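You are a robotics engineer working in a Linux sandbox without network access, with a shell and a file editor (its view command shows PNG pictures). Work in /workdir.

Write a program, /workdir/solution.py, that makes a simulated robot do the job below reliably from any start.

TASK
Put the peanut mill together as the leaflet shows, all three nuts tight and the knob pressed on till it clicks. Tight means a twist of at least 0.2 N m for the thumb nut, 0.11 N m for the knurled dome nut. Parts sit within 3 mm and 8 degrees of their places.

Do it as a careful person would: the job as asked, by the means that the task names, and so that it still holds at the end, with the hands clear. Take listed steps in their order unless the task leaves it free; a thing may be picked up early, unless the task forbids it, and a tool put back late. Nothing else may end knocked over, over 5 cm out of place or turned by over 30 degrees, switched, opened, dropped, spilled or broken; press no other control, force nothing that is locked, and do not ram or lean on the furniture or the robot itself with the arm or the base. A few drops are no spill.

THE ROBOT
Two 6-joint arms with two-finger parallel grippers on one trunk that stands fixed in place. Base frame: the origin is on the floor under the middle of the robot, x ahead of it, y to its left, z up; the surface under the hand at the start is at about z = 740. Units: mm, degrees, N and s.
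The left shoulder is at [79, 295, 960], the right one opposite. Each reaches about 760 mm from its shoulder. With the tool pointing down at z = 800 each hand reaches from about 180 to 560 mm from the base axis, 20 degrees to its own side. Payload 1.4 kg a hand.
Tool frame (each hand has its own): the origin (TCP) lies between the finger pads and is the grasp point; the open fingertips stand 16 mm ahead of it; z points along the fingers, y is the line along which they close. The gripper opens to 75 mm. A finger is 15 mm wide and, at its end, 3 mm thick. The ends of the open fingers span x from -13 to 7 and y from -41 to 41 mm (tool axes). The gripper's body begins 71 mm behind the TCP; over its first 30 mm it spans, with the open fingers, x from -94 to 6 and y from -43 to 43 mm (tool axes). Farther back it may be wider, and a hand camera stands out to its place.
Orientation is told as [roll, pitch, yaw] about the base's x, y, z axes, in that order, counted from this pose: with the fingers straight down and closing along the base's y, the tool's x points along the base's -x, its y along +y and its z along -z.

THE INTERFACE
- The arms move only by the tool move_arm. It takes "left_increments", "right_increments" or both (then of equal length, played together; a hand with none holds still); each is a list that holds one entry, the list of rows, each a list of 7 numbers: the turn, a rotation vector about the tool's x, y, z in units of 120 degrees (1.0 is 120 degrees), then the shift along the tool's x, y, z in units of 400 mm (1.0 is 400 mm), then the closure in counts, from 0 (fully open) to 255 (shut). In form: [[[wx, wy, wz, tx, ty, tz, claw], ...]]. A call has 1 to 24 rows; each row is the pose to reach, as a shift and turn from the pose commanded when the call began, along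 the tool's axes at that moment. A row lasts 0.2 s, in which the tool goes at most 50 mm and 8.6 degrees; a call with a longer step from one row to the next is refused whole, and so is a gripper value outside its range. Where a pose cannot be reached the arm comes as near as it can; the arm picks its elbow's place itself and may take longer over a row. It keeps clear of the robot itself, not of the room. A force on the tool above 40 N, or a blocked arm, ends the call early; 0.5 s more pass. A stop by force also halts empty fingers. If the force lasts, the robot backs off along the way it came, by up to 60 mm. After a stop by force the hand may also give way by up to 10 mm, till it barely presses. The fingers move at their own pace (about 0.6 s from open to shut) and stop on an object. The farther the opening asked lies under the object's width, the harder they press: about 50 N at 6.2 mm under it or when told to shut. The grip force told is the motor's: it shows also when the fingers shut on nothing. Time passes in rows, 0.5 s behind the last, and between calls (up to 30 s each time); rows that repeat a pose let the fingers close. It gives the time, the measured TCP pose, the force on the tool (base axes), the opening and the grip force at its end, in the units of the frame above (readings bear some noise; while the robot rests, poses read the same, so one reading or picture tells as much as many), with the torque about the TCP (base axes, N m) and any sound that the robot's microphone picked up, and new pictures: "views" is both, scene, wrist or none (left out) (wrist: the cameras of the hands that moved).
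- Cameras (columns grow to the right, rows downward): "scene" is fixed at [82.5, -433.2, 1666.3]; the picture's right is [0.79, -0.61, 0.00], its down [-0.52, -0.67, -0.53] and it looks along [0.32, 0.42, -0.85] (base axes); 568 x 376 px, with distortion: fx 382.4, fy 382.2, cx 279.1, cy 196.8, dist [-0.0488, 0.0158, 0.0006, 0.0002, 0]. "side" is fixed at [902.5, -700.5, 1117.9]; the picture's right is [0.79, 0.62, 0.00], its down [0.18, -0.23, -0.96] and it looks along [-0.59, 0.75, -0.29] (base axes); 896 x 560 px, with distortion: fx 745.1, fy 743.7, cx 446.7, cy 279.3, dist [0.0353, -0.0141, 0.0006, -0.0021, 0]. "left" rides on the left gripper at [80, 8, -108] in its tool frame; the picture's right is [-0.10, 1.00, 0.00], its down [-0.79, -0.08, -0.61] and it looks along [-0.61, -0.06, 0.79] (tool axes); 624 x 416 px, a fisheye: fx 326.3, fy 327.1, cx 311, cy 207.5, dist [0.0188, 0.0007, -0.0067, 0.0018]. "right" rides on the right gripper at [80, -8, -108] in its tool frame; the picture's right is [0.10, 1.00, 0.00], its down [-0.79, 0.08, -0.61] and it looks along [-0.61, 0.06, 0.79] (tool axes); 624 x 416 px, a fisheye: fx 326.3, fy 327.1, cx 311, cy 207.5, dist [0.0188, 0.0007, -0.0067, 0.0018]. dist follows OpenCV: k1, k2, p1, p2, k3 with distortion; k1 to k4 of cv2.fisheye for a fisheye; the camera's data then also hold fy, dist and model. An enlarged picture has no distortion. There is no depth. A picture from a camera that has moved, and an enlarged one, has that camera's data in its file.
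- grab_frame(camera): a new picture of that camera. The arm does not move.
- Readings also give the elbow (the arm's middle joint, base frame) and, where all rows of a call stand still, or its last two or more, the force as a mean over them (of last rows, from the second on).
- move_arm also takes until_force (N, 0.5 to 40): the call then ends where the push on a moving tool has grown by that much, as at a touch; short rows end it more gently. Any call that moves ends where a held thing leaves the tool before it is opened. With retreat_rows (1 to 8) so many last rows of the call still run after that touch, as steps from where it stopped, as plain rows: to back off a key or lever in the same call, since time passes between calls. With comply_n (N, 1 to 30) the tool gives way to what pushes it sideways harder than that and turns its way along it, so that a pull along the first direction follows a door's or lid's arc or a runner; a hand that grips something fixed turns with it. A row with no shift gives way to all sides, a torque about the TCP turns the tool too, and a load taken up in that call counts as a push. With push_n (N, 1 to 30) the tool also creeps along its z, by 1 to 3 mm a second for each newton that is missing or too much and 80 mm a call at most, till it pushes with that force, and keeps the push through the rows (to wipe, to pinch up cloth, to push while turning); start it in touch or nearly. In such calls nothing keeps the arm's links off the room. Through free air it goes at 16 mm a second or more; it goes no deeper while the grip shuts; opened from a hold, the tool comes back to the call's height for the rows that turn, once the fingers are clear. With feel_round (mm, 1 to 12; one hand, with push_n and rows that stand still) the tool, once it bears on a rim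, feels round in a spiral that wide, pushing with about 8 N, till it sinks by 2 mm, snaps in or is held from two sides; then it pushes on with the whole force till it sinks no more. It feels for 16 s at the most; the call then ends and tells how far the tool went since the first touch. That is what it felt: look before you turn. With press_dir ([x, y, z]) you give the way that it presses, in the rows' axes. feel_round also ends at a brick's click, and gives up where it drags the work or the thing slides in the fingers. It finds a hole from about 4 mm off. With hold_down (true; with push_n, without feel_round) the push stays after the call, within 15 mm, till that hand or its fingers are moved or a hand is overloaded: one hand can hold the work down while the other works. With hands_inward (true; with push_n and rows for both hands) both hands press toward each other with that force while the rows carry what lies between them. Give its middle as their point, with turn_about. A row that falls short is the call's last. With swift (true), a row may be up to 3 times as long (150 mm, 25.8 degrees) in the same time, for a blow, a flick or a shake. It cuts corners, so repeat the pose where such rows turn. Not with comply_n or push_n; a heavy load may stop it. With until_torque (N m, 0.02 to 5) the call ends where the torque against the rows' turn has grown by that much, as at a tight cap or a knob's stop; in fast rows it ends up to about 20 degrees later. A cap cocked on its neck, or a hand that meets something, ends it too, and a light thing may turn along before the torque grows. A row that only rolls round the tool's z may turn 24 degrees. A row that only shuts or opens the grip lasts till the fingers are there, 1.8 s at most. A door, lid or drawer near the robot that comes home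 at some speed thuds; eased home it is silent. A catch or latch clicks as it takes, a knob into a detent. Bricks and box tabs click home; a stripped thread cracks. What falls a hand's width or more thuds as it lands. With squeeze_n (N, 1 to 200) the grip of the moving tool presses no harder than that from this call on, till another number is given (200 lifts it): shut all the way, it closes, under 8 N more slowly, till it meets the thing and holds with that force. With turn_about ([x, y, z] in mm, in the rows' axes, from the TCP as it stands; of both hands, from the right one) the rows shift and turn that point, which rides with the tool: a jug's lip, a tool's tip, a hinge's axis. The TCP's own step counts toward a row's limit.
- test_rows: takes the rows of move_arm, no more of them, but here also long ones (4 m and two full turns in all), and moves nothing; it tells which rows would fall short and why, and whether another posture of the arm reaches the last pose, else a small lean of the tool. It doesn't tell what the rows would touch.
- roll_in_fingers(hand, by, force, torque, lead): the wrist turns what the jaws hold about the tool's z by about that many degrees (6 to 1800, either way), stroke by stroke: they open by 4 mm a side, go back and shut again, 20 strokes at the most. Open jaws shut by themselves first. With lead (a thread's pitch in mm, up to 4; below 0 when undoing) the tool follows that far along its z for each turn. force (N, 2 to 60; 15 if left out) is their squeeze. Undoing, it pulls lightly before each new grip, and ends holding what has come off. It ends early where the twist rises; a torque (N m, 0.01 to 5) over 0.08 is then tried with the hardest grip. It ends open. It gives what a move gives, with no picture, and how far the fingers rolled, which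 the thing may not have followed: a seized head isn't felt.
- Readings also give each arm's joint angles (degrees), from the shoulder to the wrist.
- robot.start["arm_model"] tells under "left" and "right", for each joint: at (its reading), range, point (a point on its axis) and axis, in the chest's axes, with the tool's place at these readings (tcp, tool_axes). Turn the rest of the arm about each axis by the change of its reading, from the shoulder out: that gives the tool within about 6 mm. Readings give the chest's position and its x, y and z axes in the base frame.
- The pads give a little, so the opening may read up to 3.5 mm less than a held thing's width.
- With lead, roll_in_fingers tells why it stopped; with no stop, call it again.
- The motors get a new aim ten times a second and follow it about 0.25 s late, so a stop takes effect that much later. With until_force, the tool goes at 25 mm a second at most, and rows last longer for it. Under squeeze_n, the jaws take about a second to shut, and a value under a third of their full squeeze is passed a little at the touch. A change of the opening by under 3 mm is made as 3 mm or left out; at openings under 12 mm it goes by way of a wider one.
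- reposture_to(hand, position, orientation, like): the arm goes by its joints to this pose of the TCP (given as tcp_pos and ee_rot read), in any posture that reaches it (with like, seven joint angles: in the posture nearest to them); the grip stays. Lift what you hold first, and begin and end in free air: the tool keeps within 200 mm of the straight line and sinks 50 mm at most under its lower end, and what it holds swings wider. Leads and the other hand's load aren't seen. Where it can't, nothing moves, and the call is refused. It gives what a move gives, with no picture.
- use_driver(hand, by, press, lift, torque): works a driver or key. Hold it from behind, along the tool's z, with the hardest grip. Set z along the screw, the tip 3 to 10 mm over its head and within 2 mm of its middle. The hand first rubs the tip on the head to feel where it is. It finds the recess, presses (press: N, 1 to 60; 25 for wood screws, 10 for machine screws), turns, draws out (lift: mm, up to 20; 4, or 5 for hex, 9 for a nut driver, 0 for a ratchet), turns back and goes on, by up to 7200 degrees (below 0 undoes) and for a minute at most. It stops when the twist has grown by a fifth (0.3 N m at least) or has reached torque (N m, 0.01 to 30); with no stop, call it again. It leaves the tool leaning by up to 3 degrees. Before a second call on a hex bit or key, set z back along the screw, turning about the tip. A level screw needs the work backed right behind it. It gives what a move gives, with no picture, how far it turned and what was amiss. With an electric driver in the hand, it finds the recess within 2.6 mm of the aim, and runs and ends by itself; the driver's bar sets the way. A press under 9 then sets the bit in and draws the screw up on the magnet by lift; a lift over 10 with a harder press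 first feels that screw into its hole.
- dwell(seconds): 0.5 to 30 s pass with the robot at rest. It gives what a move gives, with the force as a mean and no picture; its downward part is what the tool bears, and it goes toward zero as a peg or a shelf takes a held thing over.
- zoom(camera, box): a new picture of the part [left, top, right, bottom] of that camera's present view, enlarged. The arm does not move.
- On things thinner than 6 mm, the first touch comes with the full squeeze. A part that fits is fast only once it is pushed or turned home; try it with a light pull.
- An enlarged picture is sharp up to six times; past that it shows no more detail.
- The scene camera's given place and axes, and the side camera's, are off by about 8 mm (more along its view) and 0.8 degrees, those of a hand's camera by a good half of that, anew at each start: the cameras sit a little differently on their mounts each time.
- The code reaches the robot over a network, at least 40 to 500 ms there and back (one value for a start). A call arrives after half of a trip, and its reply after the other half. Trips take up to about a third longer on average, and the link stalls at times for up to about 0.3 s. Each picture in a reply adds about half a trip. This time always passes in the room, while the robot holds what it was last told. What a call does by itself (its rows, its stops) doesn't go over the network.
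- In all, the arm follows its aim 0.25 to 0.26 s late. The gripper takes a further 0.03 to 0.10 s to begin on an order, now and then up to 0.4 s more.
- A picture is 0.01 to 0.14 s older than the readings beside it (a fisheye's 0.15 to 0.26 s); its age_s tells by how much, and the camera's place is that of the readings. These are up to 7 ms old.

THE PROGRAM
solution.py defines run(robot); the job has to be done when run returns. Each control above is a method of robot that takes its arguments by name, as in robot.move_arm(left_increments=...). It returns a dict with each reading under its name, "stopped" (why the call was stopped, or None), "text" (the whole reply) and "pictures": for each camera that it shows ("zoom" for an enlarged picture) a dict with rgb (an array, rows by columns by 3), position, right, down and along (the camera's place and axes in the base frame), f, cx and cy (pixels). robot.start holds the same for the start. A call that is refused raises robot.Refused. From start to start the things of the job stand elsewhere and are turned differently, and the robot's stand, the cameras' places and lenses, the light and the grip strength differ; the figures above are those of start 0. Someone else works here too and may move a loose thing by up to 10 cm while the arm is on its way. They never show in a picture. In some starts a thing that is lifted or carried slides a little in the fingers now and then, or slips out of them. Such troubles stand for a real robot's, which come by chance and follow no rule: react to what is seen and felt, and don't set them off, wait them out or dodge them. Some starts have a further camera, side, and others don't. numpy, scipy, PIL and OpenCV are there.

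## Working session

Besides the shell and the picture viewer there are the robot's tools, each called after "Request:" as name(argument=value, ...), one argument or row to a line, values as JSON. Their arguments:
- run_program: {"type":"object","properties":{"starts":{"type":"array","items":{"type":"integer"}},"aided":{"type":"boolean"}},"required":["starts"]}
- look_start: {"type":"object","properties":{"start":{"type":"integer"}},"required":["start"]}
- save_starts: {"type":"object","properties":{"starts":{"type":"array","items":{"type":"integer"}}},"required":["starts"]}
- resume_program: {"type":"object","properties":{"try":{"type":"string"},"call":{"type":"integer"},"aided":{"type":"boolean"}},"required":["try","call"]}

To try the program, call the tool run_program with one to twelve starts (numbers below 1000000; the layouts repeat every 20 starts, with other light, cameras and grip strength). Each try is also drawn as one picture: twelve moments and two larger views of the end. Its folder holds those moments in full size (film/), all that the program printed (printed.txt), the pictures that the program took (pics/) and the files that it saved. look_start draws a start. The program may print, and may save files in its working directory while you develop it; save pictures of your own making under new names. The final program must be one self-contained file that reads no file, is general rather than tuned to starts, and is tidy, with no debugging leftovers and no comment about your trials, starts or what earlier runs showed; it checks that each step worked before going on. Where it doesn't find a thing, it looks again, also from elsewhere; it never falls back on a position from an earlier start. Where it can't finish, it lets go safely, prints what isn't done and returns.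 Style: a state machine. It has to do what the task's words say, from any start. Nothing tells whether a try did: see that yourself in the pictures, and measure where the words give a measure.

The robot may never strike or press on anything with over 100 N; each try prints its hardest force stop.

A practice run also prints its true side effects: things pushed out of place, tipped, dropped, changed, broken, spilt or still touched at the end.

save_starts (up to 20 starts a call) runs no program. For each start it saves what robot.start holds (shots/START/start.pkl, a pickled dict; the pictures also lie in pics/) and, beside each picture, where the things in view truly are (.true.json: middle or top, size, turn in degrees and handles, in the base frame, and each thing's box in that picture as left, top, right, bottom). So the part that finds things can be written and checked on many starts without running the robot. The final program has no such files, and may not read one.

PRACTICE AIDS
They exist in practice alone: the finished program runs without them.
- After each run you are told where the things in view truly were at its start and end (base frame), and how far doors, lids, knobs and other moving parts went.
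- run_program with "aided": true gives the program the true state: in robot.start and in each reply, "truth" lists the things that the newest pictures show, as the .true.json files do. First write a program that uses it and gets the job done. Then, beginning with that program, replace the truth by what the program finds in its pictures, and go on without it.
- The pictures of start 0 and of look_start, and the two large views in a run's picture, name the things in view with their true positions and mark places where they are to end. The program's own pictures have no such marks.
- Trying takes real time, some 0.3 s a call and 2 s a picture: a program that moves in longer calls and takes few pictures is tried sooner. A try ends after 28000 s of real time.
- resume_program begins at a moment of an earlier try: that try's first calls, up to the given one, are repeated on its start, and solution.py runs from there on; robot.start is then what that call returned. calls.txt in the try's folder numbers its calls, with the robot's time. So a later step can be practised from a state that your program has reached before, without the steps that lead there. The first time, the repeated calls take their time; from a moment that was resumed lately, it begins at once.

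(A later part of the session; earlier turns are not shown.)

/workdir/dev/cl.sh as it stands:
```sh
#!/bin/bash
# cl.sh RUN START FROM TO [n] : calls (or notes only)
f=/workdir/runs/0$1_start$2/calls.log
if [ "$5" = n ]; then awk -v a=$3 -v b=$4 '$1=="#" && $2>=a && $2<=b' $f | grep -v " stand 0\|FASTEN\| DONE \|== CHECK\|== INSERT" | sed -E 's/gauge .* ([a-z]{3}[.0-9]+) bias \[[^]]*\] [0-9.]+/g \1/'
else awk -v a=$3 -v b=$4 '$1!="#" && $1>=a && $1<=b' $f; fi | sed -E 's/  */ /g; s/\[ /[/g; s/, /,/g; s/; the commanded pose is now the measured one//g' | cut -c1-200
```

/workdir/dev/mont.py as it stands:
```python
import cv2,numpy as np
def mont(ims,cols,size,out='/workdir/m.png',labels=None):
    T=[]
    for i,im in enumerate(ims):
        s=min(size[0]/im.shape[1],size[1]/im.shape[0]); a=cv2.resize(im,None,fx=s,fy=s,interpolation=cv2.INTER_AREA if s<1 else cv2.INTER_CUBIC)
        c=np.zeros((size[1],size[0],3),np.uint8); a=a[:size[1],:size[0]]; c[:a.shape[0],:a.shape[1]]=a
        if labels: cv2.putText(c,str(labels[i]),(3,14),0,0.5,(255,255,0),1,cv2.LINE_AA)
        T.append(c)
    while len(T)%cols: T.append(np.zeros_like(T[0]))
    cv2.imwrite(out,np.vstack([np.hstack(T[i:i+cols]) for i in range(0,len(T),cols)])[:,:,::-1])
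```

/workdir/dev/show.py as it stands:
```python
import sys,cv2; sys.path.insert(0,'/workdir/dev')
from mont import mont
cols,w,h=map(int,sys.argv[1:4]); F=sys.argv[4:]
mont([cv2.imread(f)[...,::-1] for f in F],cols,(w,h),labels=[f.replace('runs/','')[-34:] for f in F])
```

View /workdir/m.png

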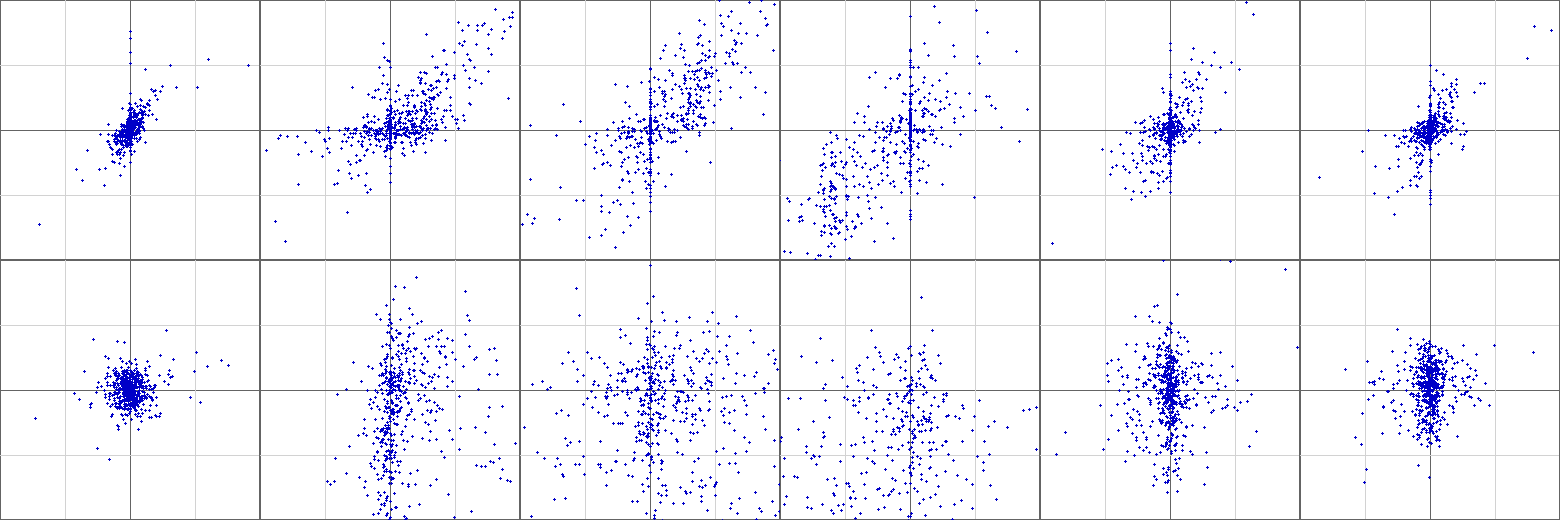

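```bash
cd /workdir/runs; ../dev/cl.sh 23 69 318 372 n; ../dev/cl.sh 23 69 340 362
```

```text
# 322 g dec.93 rel [0.92 -0.17 50.65] lean [0.06 -0.07] yaw 0.2 [452,-10,874] yaw -95 tilt 0 z [862,886]
# 331 g dec.93 rel [2.34 -1.59 54.35] lean [0.14 0.02] yaw 0.1 [453,-11,878] yaw -95 tilt 0 z [865,890]
# 337 g dec.93 rel [1.22 -0.95 50.43] lean [0.24 -0.14] yaw -0.0 [452,-10,874] yaw -95 tilt 0 z [861,886]
# 342 g dec.92 rel [0.06 -1.27 52.75] lean [0.15 0.09] yaw -0.1 [451,-11,876] yaw -95 tilt 0 z [863,888]
# 352 g dec.93 rel [0.71 -0.62 50.01] lean [0.6 -0.14] yaw -0.1 [451,-10,873] yaw -95 tilt 1 z [861,886]
# 355 g dec.93 rel [1.11 0.22 50.66] lean [0.01 0.04] yaw 0.1 [452,-9,874] yaw -95 tilt 0 z [861,886]
# 365 g dec.93 rel [-1.67 -0.69 51.5 ] lean [0.69 -0.45] yaw -0.1 [449,-10,875] yaw -95 tilt 1 z [862,888]
# 370 g dec.92 rel [1.24 -0.63 50.79] lean [0.14 -0.06] yaw -0.0 [452,-10,874] yaw -95 tilt 0 z [862,886]
340 555.6 l align>settle>line 2 [446.4,-15.3,902.3] [0.4,-42.3,-22.7] F [-1.0,0.6,-3.9] M [0.0,-0.04,0.01] 32.0 0.1 
343 557.4 l run>lower>line 2 [447.5,-15.5,901.4] [0.3,-42.9,-22.4] F [1.2,-1.0,-3.3] M [0.03,0.02,0.01] 32.0 0.1 
344 559.0 l run>lower>line 5 [446.8,-13.5,899.2] [0.7,-42.4,-22.7] F [-0.8,0.1,-1.1] M [0.05,0.01,0.03] 32.2 0.1 
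345 560.7 l run>lower>line 5 [446.7,-15.1,898.1] [0.6,-42.5,-22.8] F [0.3,-0.1,-2.7] M [0.01,0.07,0.01] 32.2 0.2 
346 562.4 l run>lower>line 5 [447.4,-15.4,896.6] [0.5,-42.7,-22.7] F [0.3,-0.5,-2.2] M [0.02,-0.01,0.02] 32.2 0.2 
347 565.8 l run>wiggle>follow 14 [448.5,-15.7,895.3] [0.8,-42.6,-22.9] F [2.3,-3.0,-2.2] M [0.02,0.07,-0.04] 32.2 0.1 
348 566.9 l align>settle>line 2 [447.1,-13.8,896.5] [1.2,-41.8,-23.1] F [0.0,0.3,-5.0] M [-0.01,0.01,0.03] 32.2 0.0 
349 568.0 l align>settle>line 2 [448.8,-15.7,899.4] [0.6,-42.6,-22.7] F [0.9,-2.1,-3.1] M [0.0,0.03,-0.04] 32.2 0.1 
350 569.0 l align>settle>line 2 [447.1,-14.7,899.9] [0.6,-42.6,-22.7] F [0.8,-2.4,-4.0] M [0.03,0.01,-0.03] 32.2 0.1 
353 570.8 l align>settle>line 2 [446.8,-14.4,900.7] [0.7,-43.2,-22.6] F [2.3,-2.4,-3.7] M [-0.03,0.04,-0.01] 32.2 0.1 
356 572.5 l run>lower>line 2 [446.9,-14.7,900.0] [0.7,-43.3,-22.6] F [1.0,-1.7,-3.5] M [0.05,0.05,-0.03] 32.3 0.1 
357 574.2 l run>lower>line 5 [446.7,-14.7,899.1] [0.6,-43.5,-22.6] F [0.5,-0.8,-3.5] M [-0.01,0.07,0.01] 32.3 0.0 
358 575.9 l run>lower>line 5 [446.6,-15.5,897.8] [0.5,-43.7,-22.5] F [0.9,-0.5,-2.3] M [0.03,0.03,0.0] 32.3 0.0 
359 579.3 l run>wiggle>follow 14 [446.5,-16.9,896.8] [0.8,-43.6,-22.6] F [1.5,-0.3,-2.5] M [0.02,-0.01,-0.04] 32.4 0.1 
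360 580.4 l align>settle>line 2 [445.0,-15.0,898.8] [1.2,-42.8,-22.8] F [0.6,0.2,-4.8] M [0.01,0.02,-0.02] 32.4 0.0 
361 581.5 l align>settle>line 2 [446.9,-16.8,900.7] [0.7,-43.5,-22.7] F [2.7,-2.6,-3.8] M [0.01,0.06,0.02] 32.4 0.0 
362 582.5 l align>settle>line 2 [447.2,-16.0,902.3] [0.6,-43.7,-22.6] F [0.9,-1.5,-3.6] M [0.04,0.04,0.01] 32.4 0.1 
```

```bash
cd /workdir/runs; ../dev/cl.sh 23 65 400 480 n;  ../dev/cl.sh 23 62 440 520 n; ../dev/cl.sh 23 73 385 460 n
```

```text
# 400 g rin.99 rel [0.82 0.17 11.21] lean [0.23 -0.15] yaw -69.8 [451,-26,841] yaw -91 tilt 0 z [831,851]
# 410 g dec.99
# 410 seated ring True 0.99 [-0.17 -0.08 -0.06] [0.38 0.12] [450,-26,830] yaw -91 tilt 0 z [820,840]
# 410 == PICK shaft t 625 cpu 94
# 410 plan shaft left score 10.9 open 24 tilt 35 q [-3. 37. 93. 11. -1. -3.] rest 0.0 
# 414 close shaft 0.86 [568.52 271.55 811.09] [580,270,809] yaw -90 tilt 0 z [749,870]
# 420 grip shaft 7.0
# 428 g sha.85 rel [-1.33 2.25 48.25] lean [0.67 -1.09] yaw 46.0 [450,-24,919] yaw -124 tilt 1 z [858,979]
# 434 g sha.90 rel [-0.42 -0.05 13.6 ] lean [0.05 -0.19] yaw 45.8 [450,-26,883] yaw -125 tilt 0 z [823,944]
# 445 g rin.93
# 445 seated shaft True 0.81 [0.14 0.25 0.35] [-0.01 -0.06] [450,-26,870] yaw -124 tilt 0 z [810,931]
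# 445 == PICK auger t 676 cpu 98
# 445 plan auger left score 10.9 open 36.4 tilt 35 q [-6. 36. 113. -7. 0. -2.] rest 0.0 
# 449 close auger 0.95 [515.4 256.3 764.18] [529,254,764] yaw 106 tilt 0 z [749,779]
# 456 grip auger 19.2
# 464 g aug.76 rel [0.77 1.65 117.13] lean [-2.26 4.93] yaw 62.4 [455,-26,968] yaw 74 tilt 1 z [953,983]
# 469 g aug.88 rel [1.56 -0.09 96.18] lean [-0.28 -1.89] yaw 62.5 [455,-28,947] yaw 74 tilt 5 z [931,963]
# 475 g aug.90 rel [-1.89 0.16 94.66] lean [1.34 -0.93] yaw 63.1 [452,-28,946] yaw 74 tilt 4 z [930,962]
# 445 g sha.93 rel [-0. -0.23 11.4 ] lean [-0.01 0.04] yaw 60.4 [509,-6,883] yaw -124 tilt 1 z [822,943]
# 454 g rin.92
# 454 seated shaft True 0.85 [-0.17 0.17 -0.36] [-0.13 -0.09] [509,-6,870] yaw -124 tilt 0 z [810,931]
# 454 == PICK auger t 703 cpu 112
# 454 plan auger left score 6.0 open 36.4 tilt 70 q [-9. 57. 76. 34. 16. -105.] rest 0.0 
# 459 close auger 0.91 [559.42 126.23 753.78] [568,133,750] yaw 5 tilt 90 z [736,764]
# 467 grip auger 19.8
# 476 g aug.76 rel [3.92 3.11 117.43] lean [0.93 -1.29] yaw 27.1 [512,-3,974] yaw -179 tilt 179 z [959,989]
# 482 g aug.81 rel [0.02 -1.6 95.8 ] lean [-0.3 -1.86] yaw 22.3 [508,-8,953] yaw -179 tilt 179 z [938,968]
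# 488 g aug.83 rel [0.4 -0.64 96.34] lean [-1.6 -3.31] yaw 26.6 [508,-6,953] yaw -174 tilt 178 z [937,968]
# 494 g aug.89 rel [10.46 -13.48 104.66] lean [0.12 23.69] yaw 23.8 [508,-5,953] yaw -173 tilt 175 z [937,969]
# 518 g aug.95 rel [-11.87 13.69 7.17] lean [3.19 -18.93] yaw 26.4 [498,2,860] yaw -168 tilt 161 z [842,877]
# 386 g dec.98
# 386 seated ring True 0.98 [0.09 -0.85 -0.12] [0.34 0.07] [429,0,830] yaw 141 tilt 0 z [820,840]
# 386 == PICK shaft t 594 cpu 92
# 386 plan shaft left score 10.9 open 24 tilt 35 q [2. 18. 124. 0. -4. -3.] rest 0.0 
# 390 close shaft 0.87 [458.73 326.04 813.12] [477,324,809] yaw -89 tilt 0 z [749,870]
# 397 grip shaft 6.8
# 406 g sha.87 rel [2.73 -0.04 49.57] lean [-0.18 -0.51] yaw 46.4 [431,1,920] yaw -135 tilt 0 z [859,981]
# 413 g sha.89 rel [0.11 -0.82 12.69] lean [0.22 -0.17] yaw 46.4 [429,0,883] yaw -135 tilt 0 z [823,944]
# 422 g rin.93
# 422 seated shaft True 0.89 [-0.21 0.11 0.4 ] [-0.05 0.04] [428,1,870] yaw -135 tilt 0 z [810,931]
# 422 == PICK auger t 645 cpu 96
# 422 plan auger left score 2.8 open 26.4 tilt 70 q [-2. 33. 127. 22. 20. -89.] rest 0.0 
# 427 close auger 0.87 [341.29 188.01 750.51] [357,189,750] yaw 1 tilt 90 z [737,763]
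# 432 grip auger 19.2
# 441 g aug.76 rel [1.18 0.65 117.09] lean [-0.36 0.63] yaw 69.1 [429,2,970] yaw -116 tilt 179 z [954,985]
# 447 g aug.87 rel [-0.23 -1.95 96.04] lean [1.27 0.71] yaw 59.1 [428,-1,949] yaw -116 tilt 179 z [934,965]
# 451 g aug.88 rel [1.36 -1.24 95.56] lean [-0.51 -0.64] yaw 68.1 [429,0,949] yaw -106 tilt 179 z [934,964]
# 455 g aug.88 rel [0.52 -1.62 96.27] lean [-0.42 -0.24] yaw 67.9 [429,0,950] yaw -105 tilt 180 z [935,965]
```

```bash
cd /workdir/dev; python3 show.py 1 1248 624 ../runs/023_start65/0469_auger.jpg ../runs/023_start62/0488_auger.jpg; ls ../runs/023_start65/pics | sed -n 150,156p
```

```text
208_zoom.png
212_zoom.json
212_zoom.png
215_zoom.json
215_zoom.png
233_zoom.json
233_zoom.png
```

View /workdir/m.png

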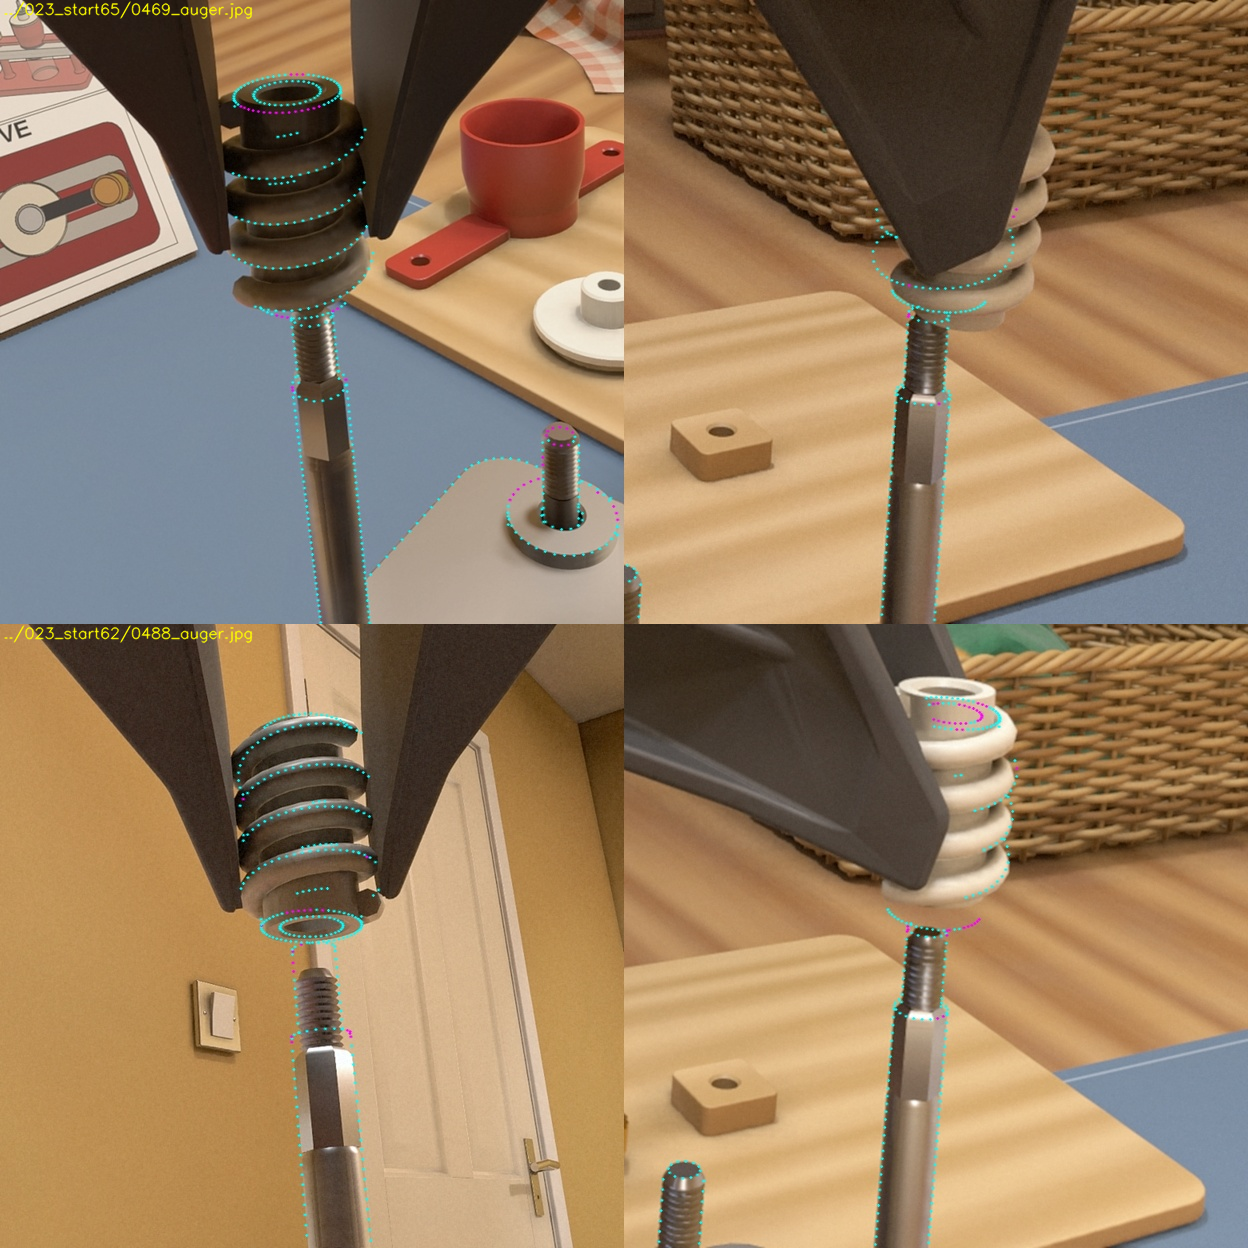

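```bash
cd /workdir/dev; ls ../runs/023_start62/pics | grep -E "^(48[0-9]|47[0-9]).*png" | tr '\n' ' '; cat ../runs/023_start62/pics/488_zoom.json | tr -d ' \n' | cut -c1-400; python3 - <<'E'
import cv2,numpy as np
R='/workdir/runs/023_start'
ims=[cv2.imread(f'{R}{n}/pics/{i}_zoom.png')[::-1,::-1][y:y+330,x:x+220] for n,i,x,y in((62,487,200,50),(62,488,210,20),(65,468,190,40),(73,446,200,40),(73,447,200,20))]
cv2.imwrite('/workdir/m.png',cv2.resize((255*(np.hstack(ims)/255)**.7).astype(np.uint8),None,fx=1.7,fy=1.7,interpolation=cv2.INTER_CUBIC))
E
```

```text
472_zoom.png 475_zoom.png 476_zoom.png 483_zoom.png 484_zoom.png cat: ../runs/023_start62/pics/488_zoom.json: No such file or directory
[ WARN:0@0.010] global loadsave.cpp:275 findDecoder imread_('/workdir/runs/023_start62/pics/487_zoom.png'): can't open/read file: check file path/integrity
Traceback (most recent call last):
  File "<stdin>", line 3, in <module>
TypeError: 'NoneType' object is not subscriptable
```

View /workdir/m.png

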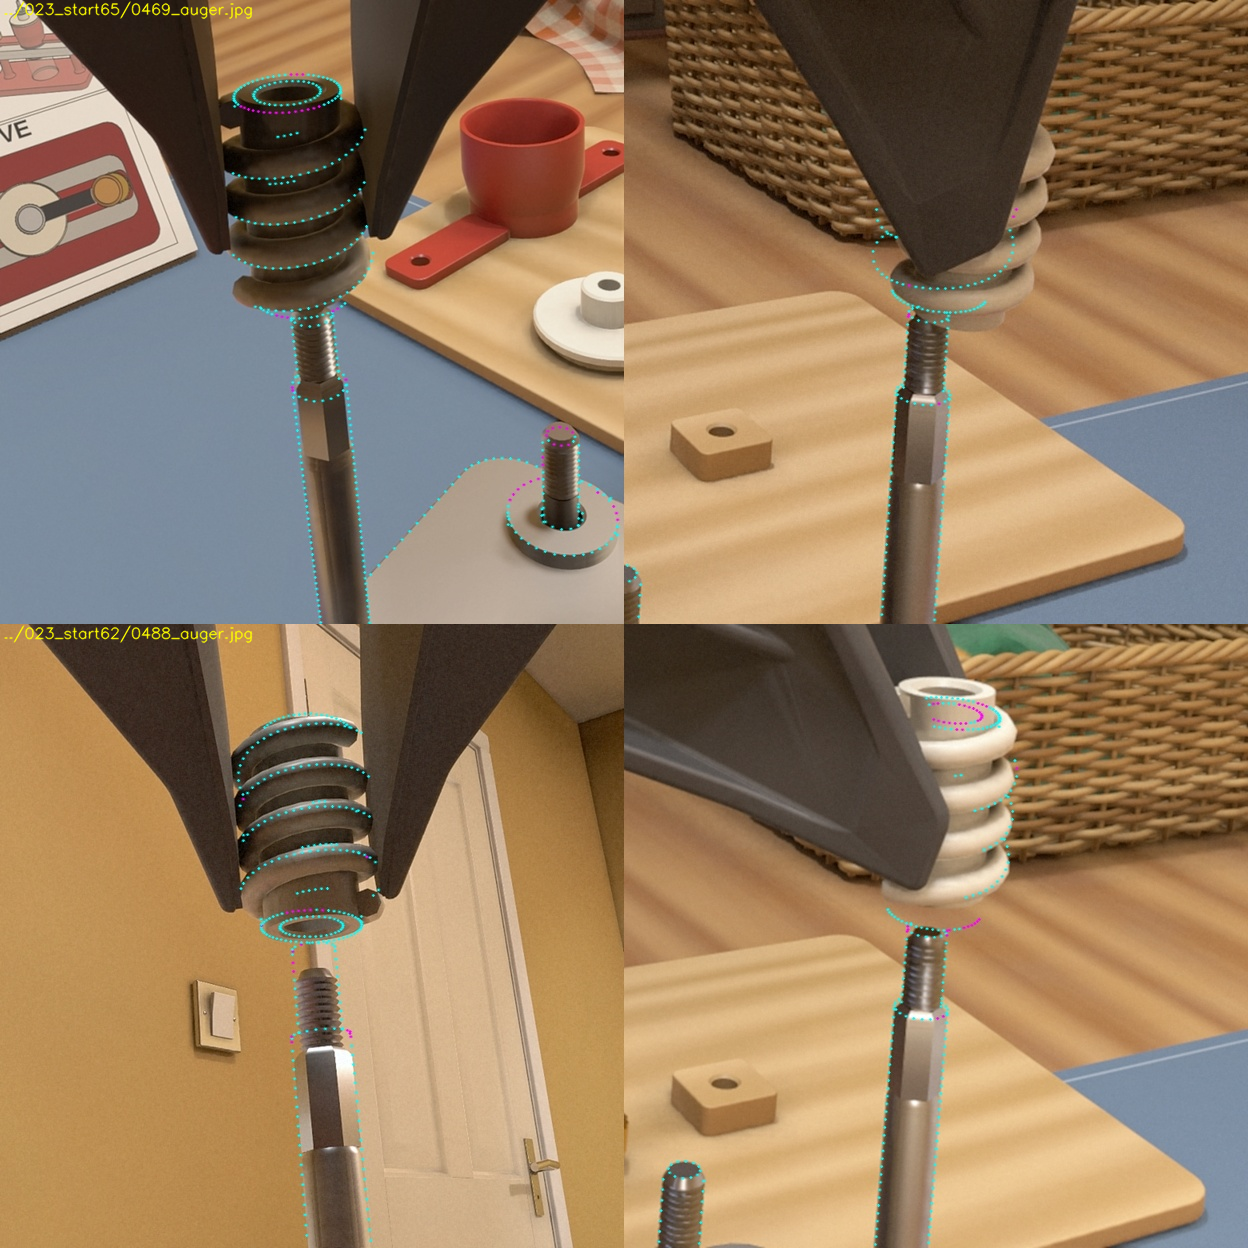

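```bash
cd /workdir; wc -l dev/src/*.py; ls dev
```

```text
   119 dev/src/a_geom.py
   223 dev/src/b_shapes.py
    46 dev/src/c_hand.py
    32 dev/src/c_parts.py
   235 dev/src/d_vision.py
   192 dev/src/e_arm.py
   169 dev/src/f_scene.py
   145 dev/src/g_look.py
   265 dev/src/h_plan.py
   251 dev/src/i_find.py
   296 dev/src/j_work.py
   223 dev/src/k_fasten.py
   185 dev/src/l_job.py
  2381 total
__pycache__
build.py
cal
cl.sh
dims.py
ed.py
exp.py
kin.py
lay.py
lib.py
mock.py
mont.py
show.py
src
t1.py
t10.py
t11.py
t12.py
t13.py
t14.py
t15.py
t16.py
t17.py
t18.py
t19.py
t2.py
t20.py
t21.py
t22.py
t23.py
t24.py
t25.py
t3.py
t4.py
t5.py
t6.py
t7.py
t8.py
t9.py
x_common.py
x_data.py
x_log.py
x_phys.py
x_res.py
x_res2.py
x_seq.py
x_stop.py
```

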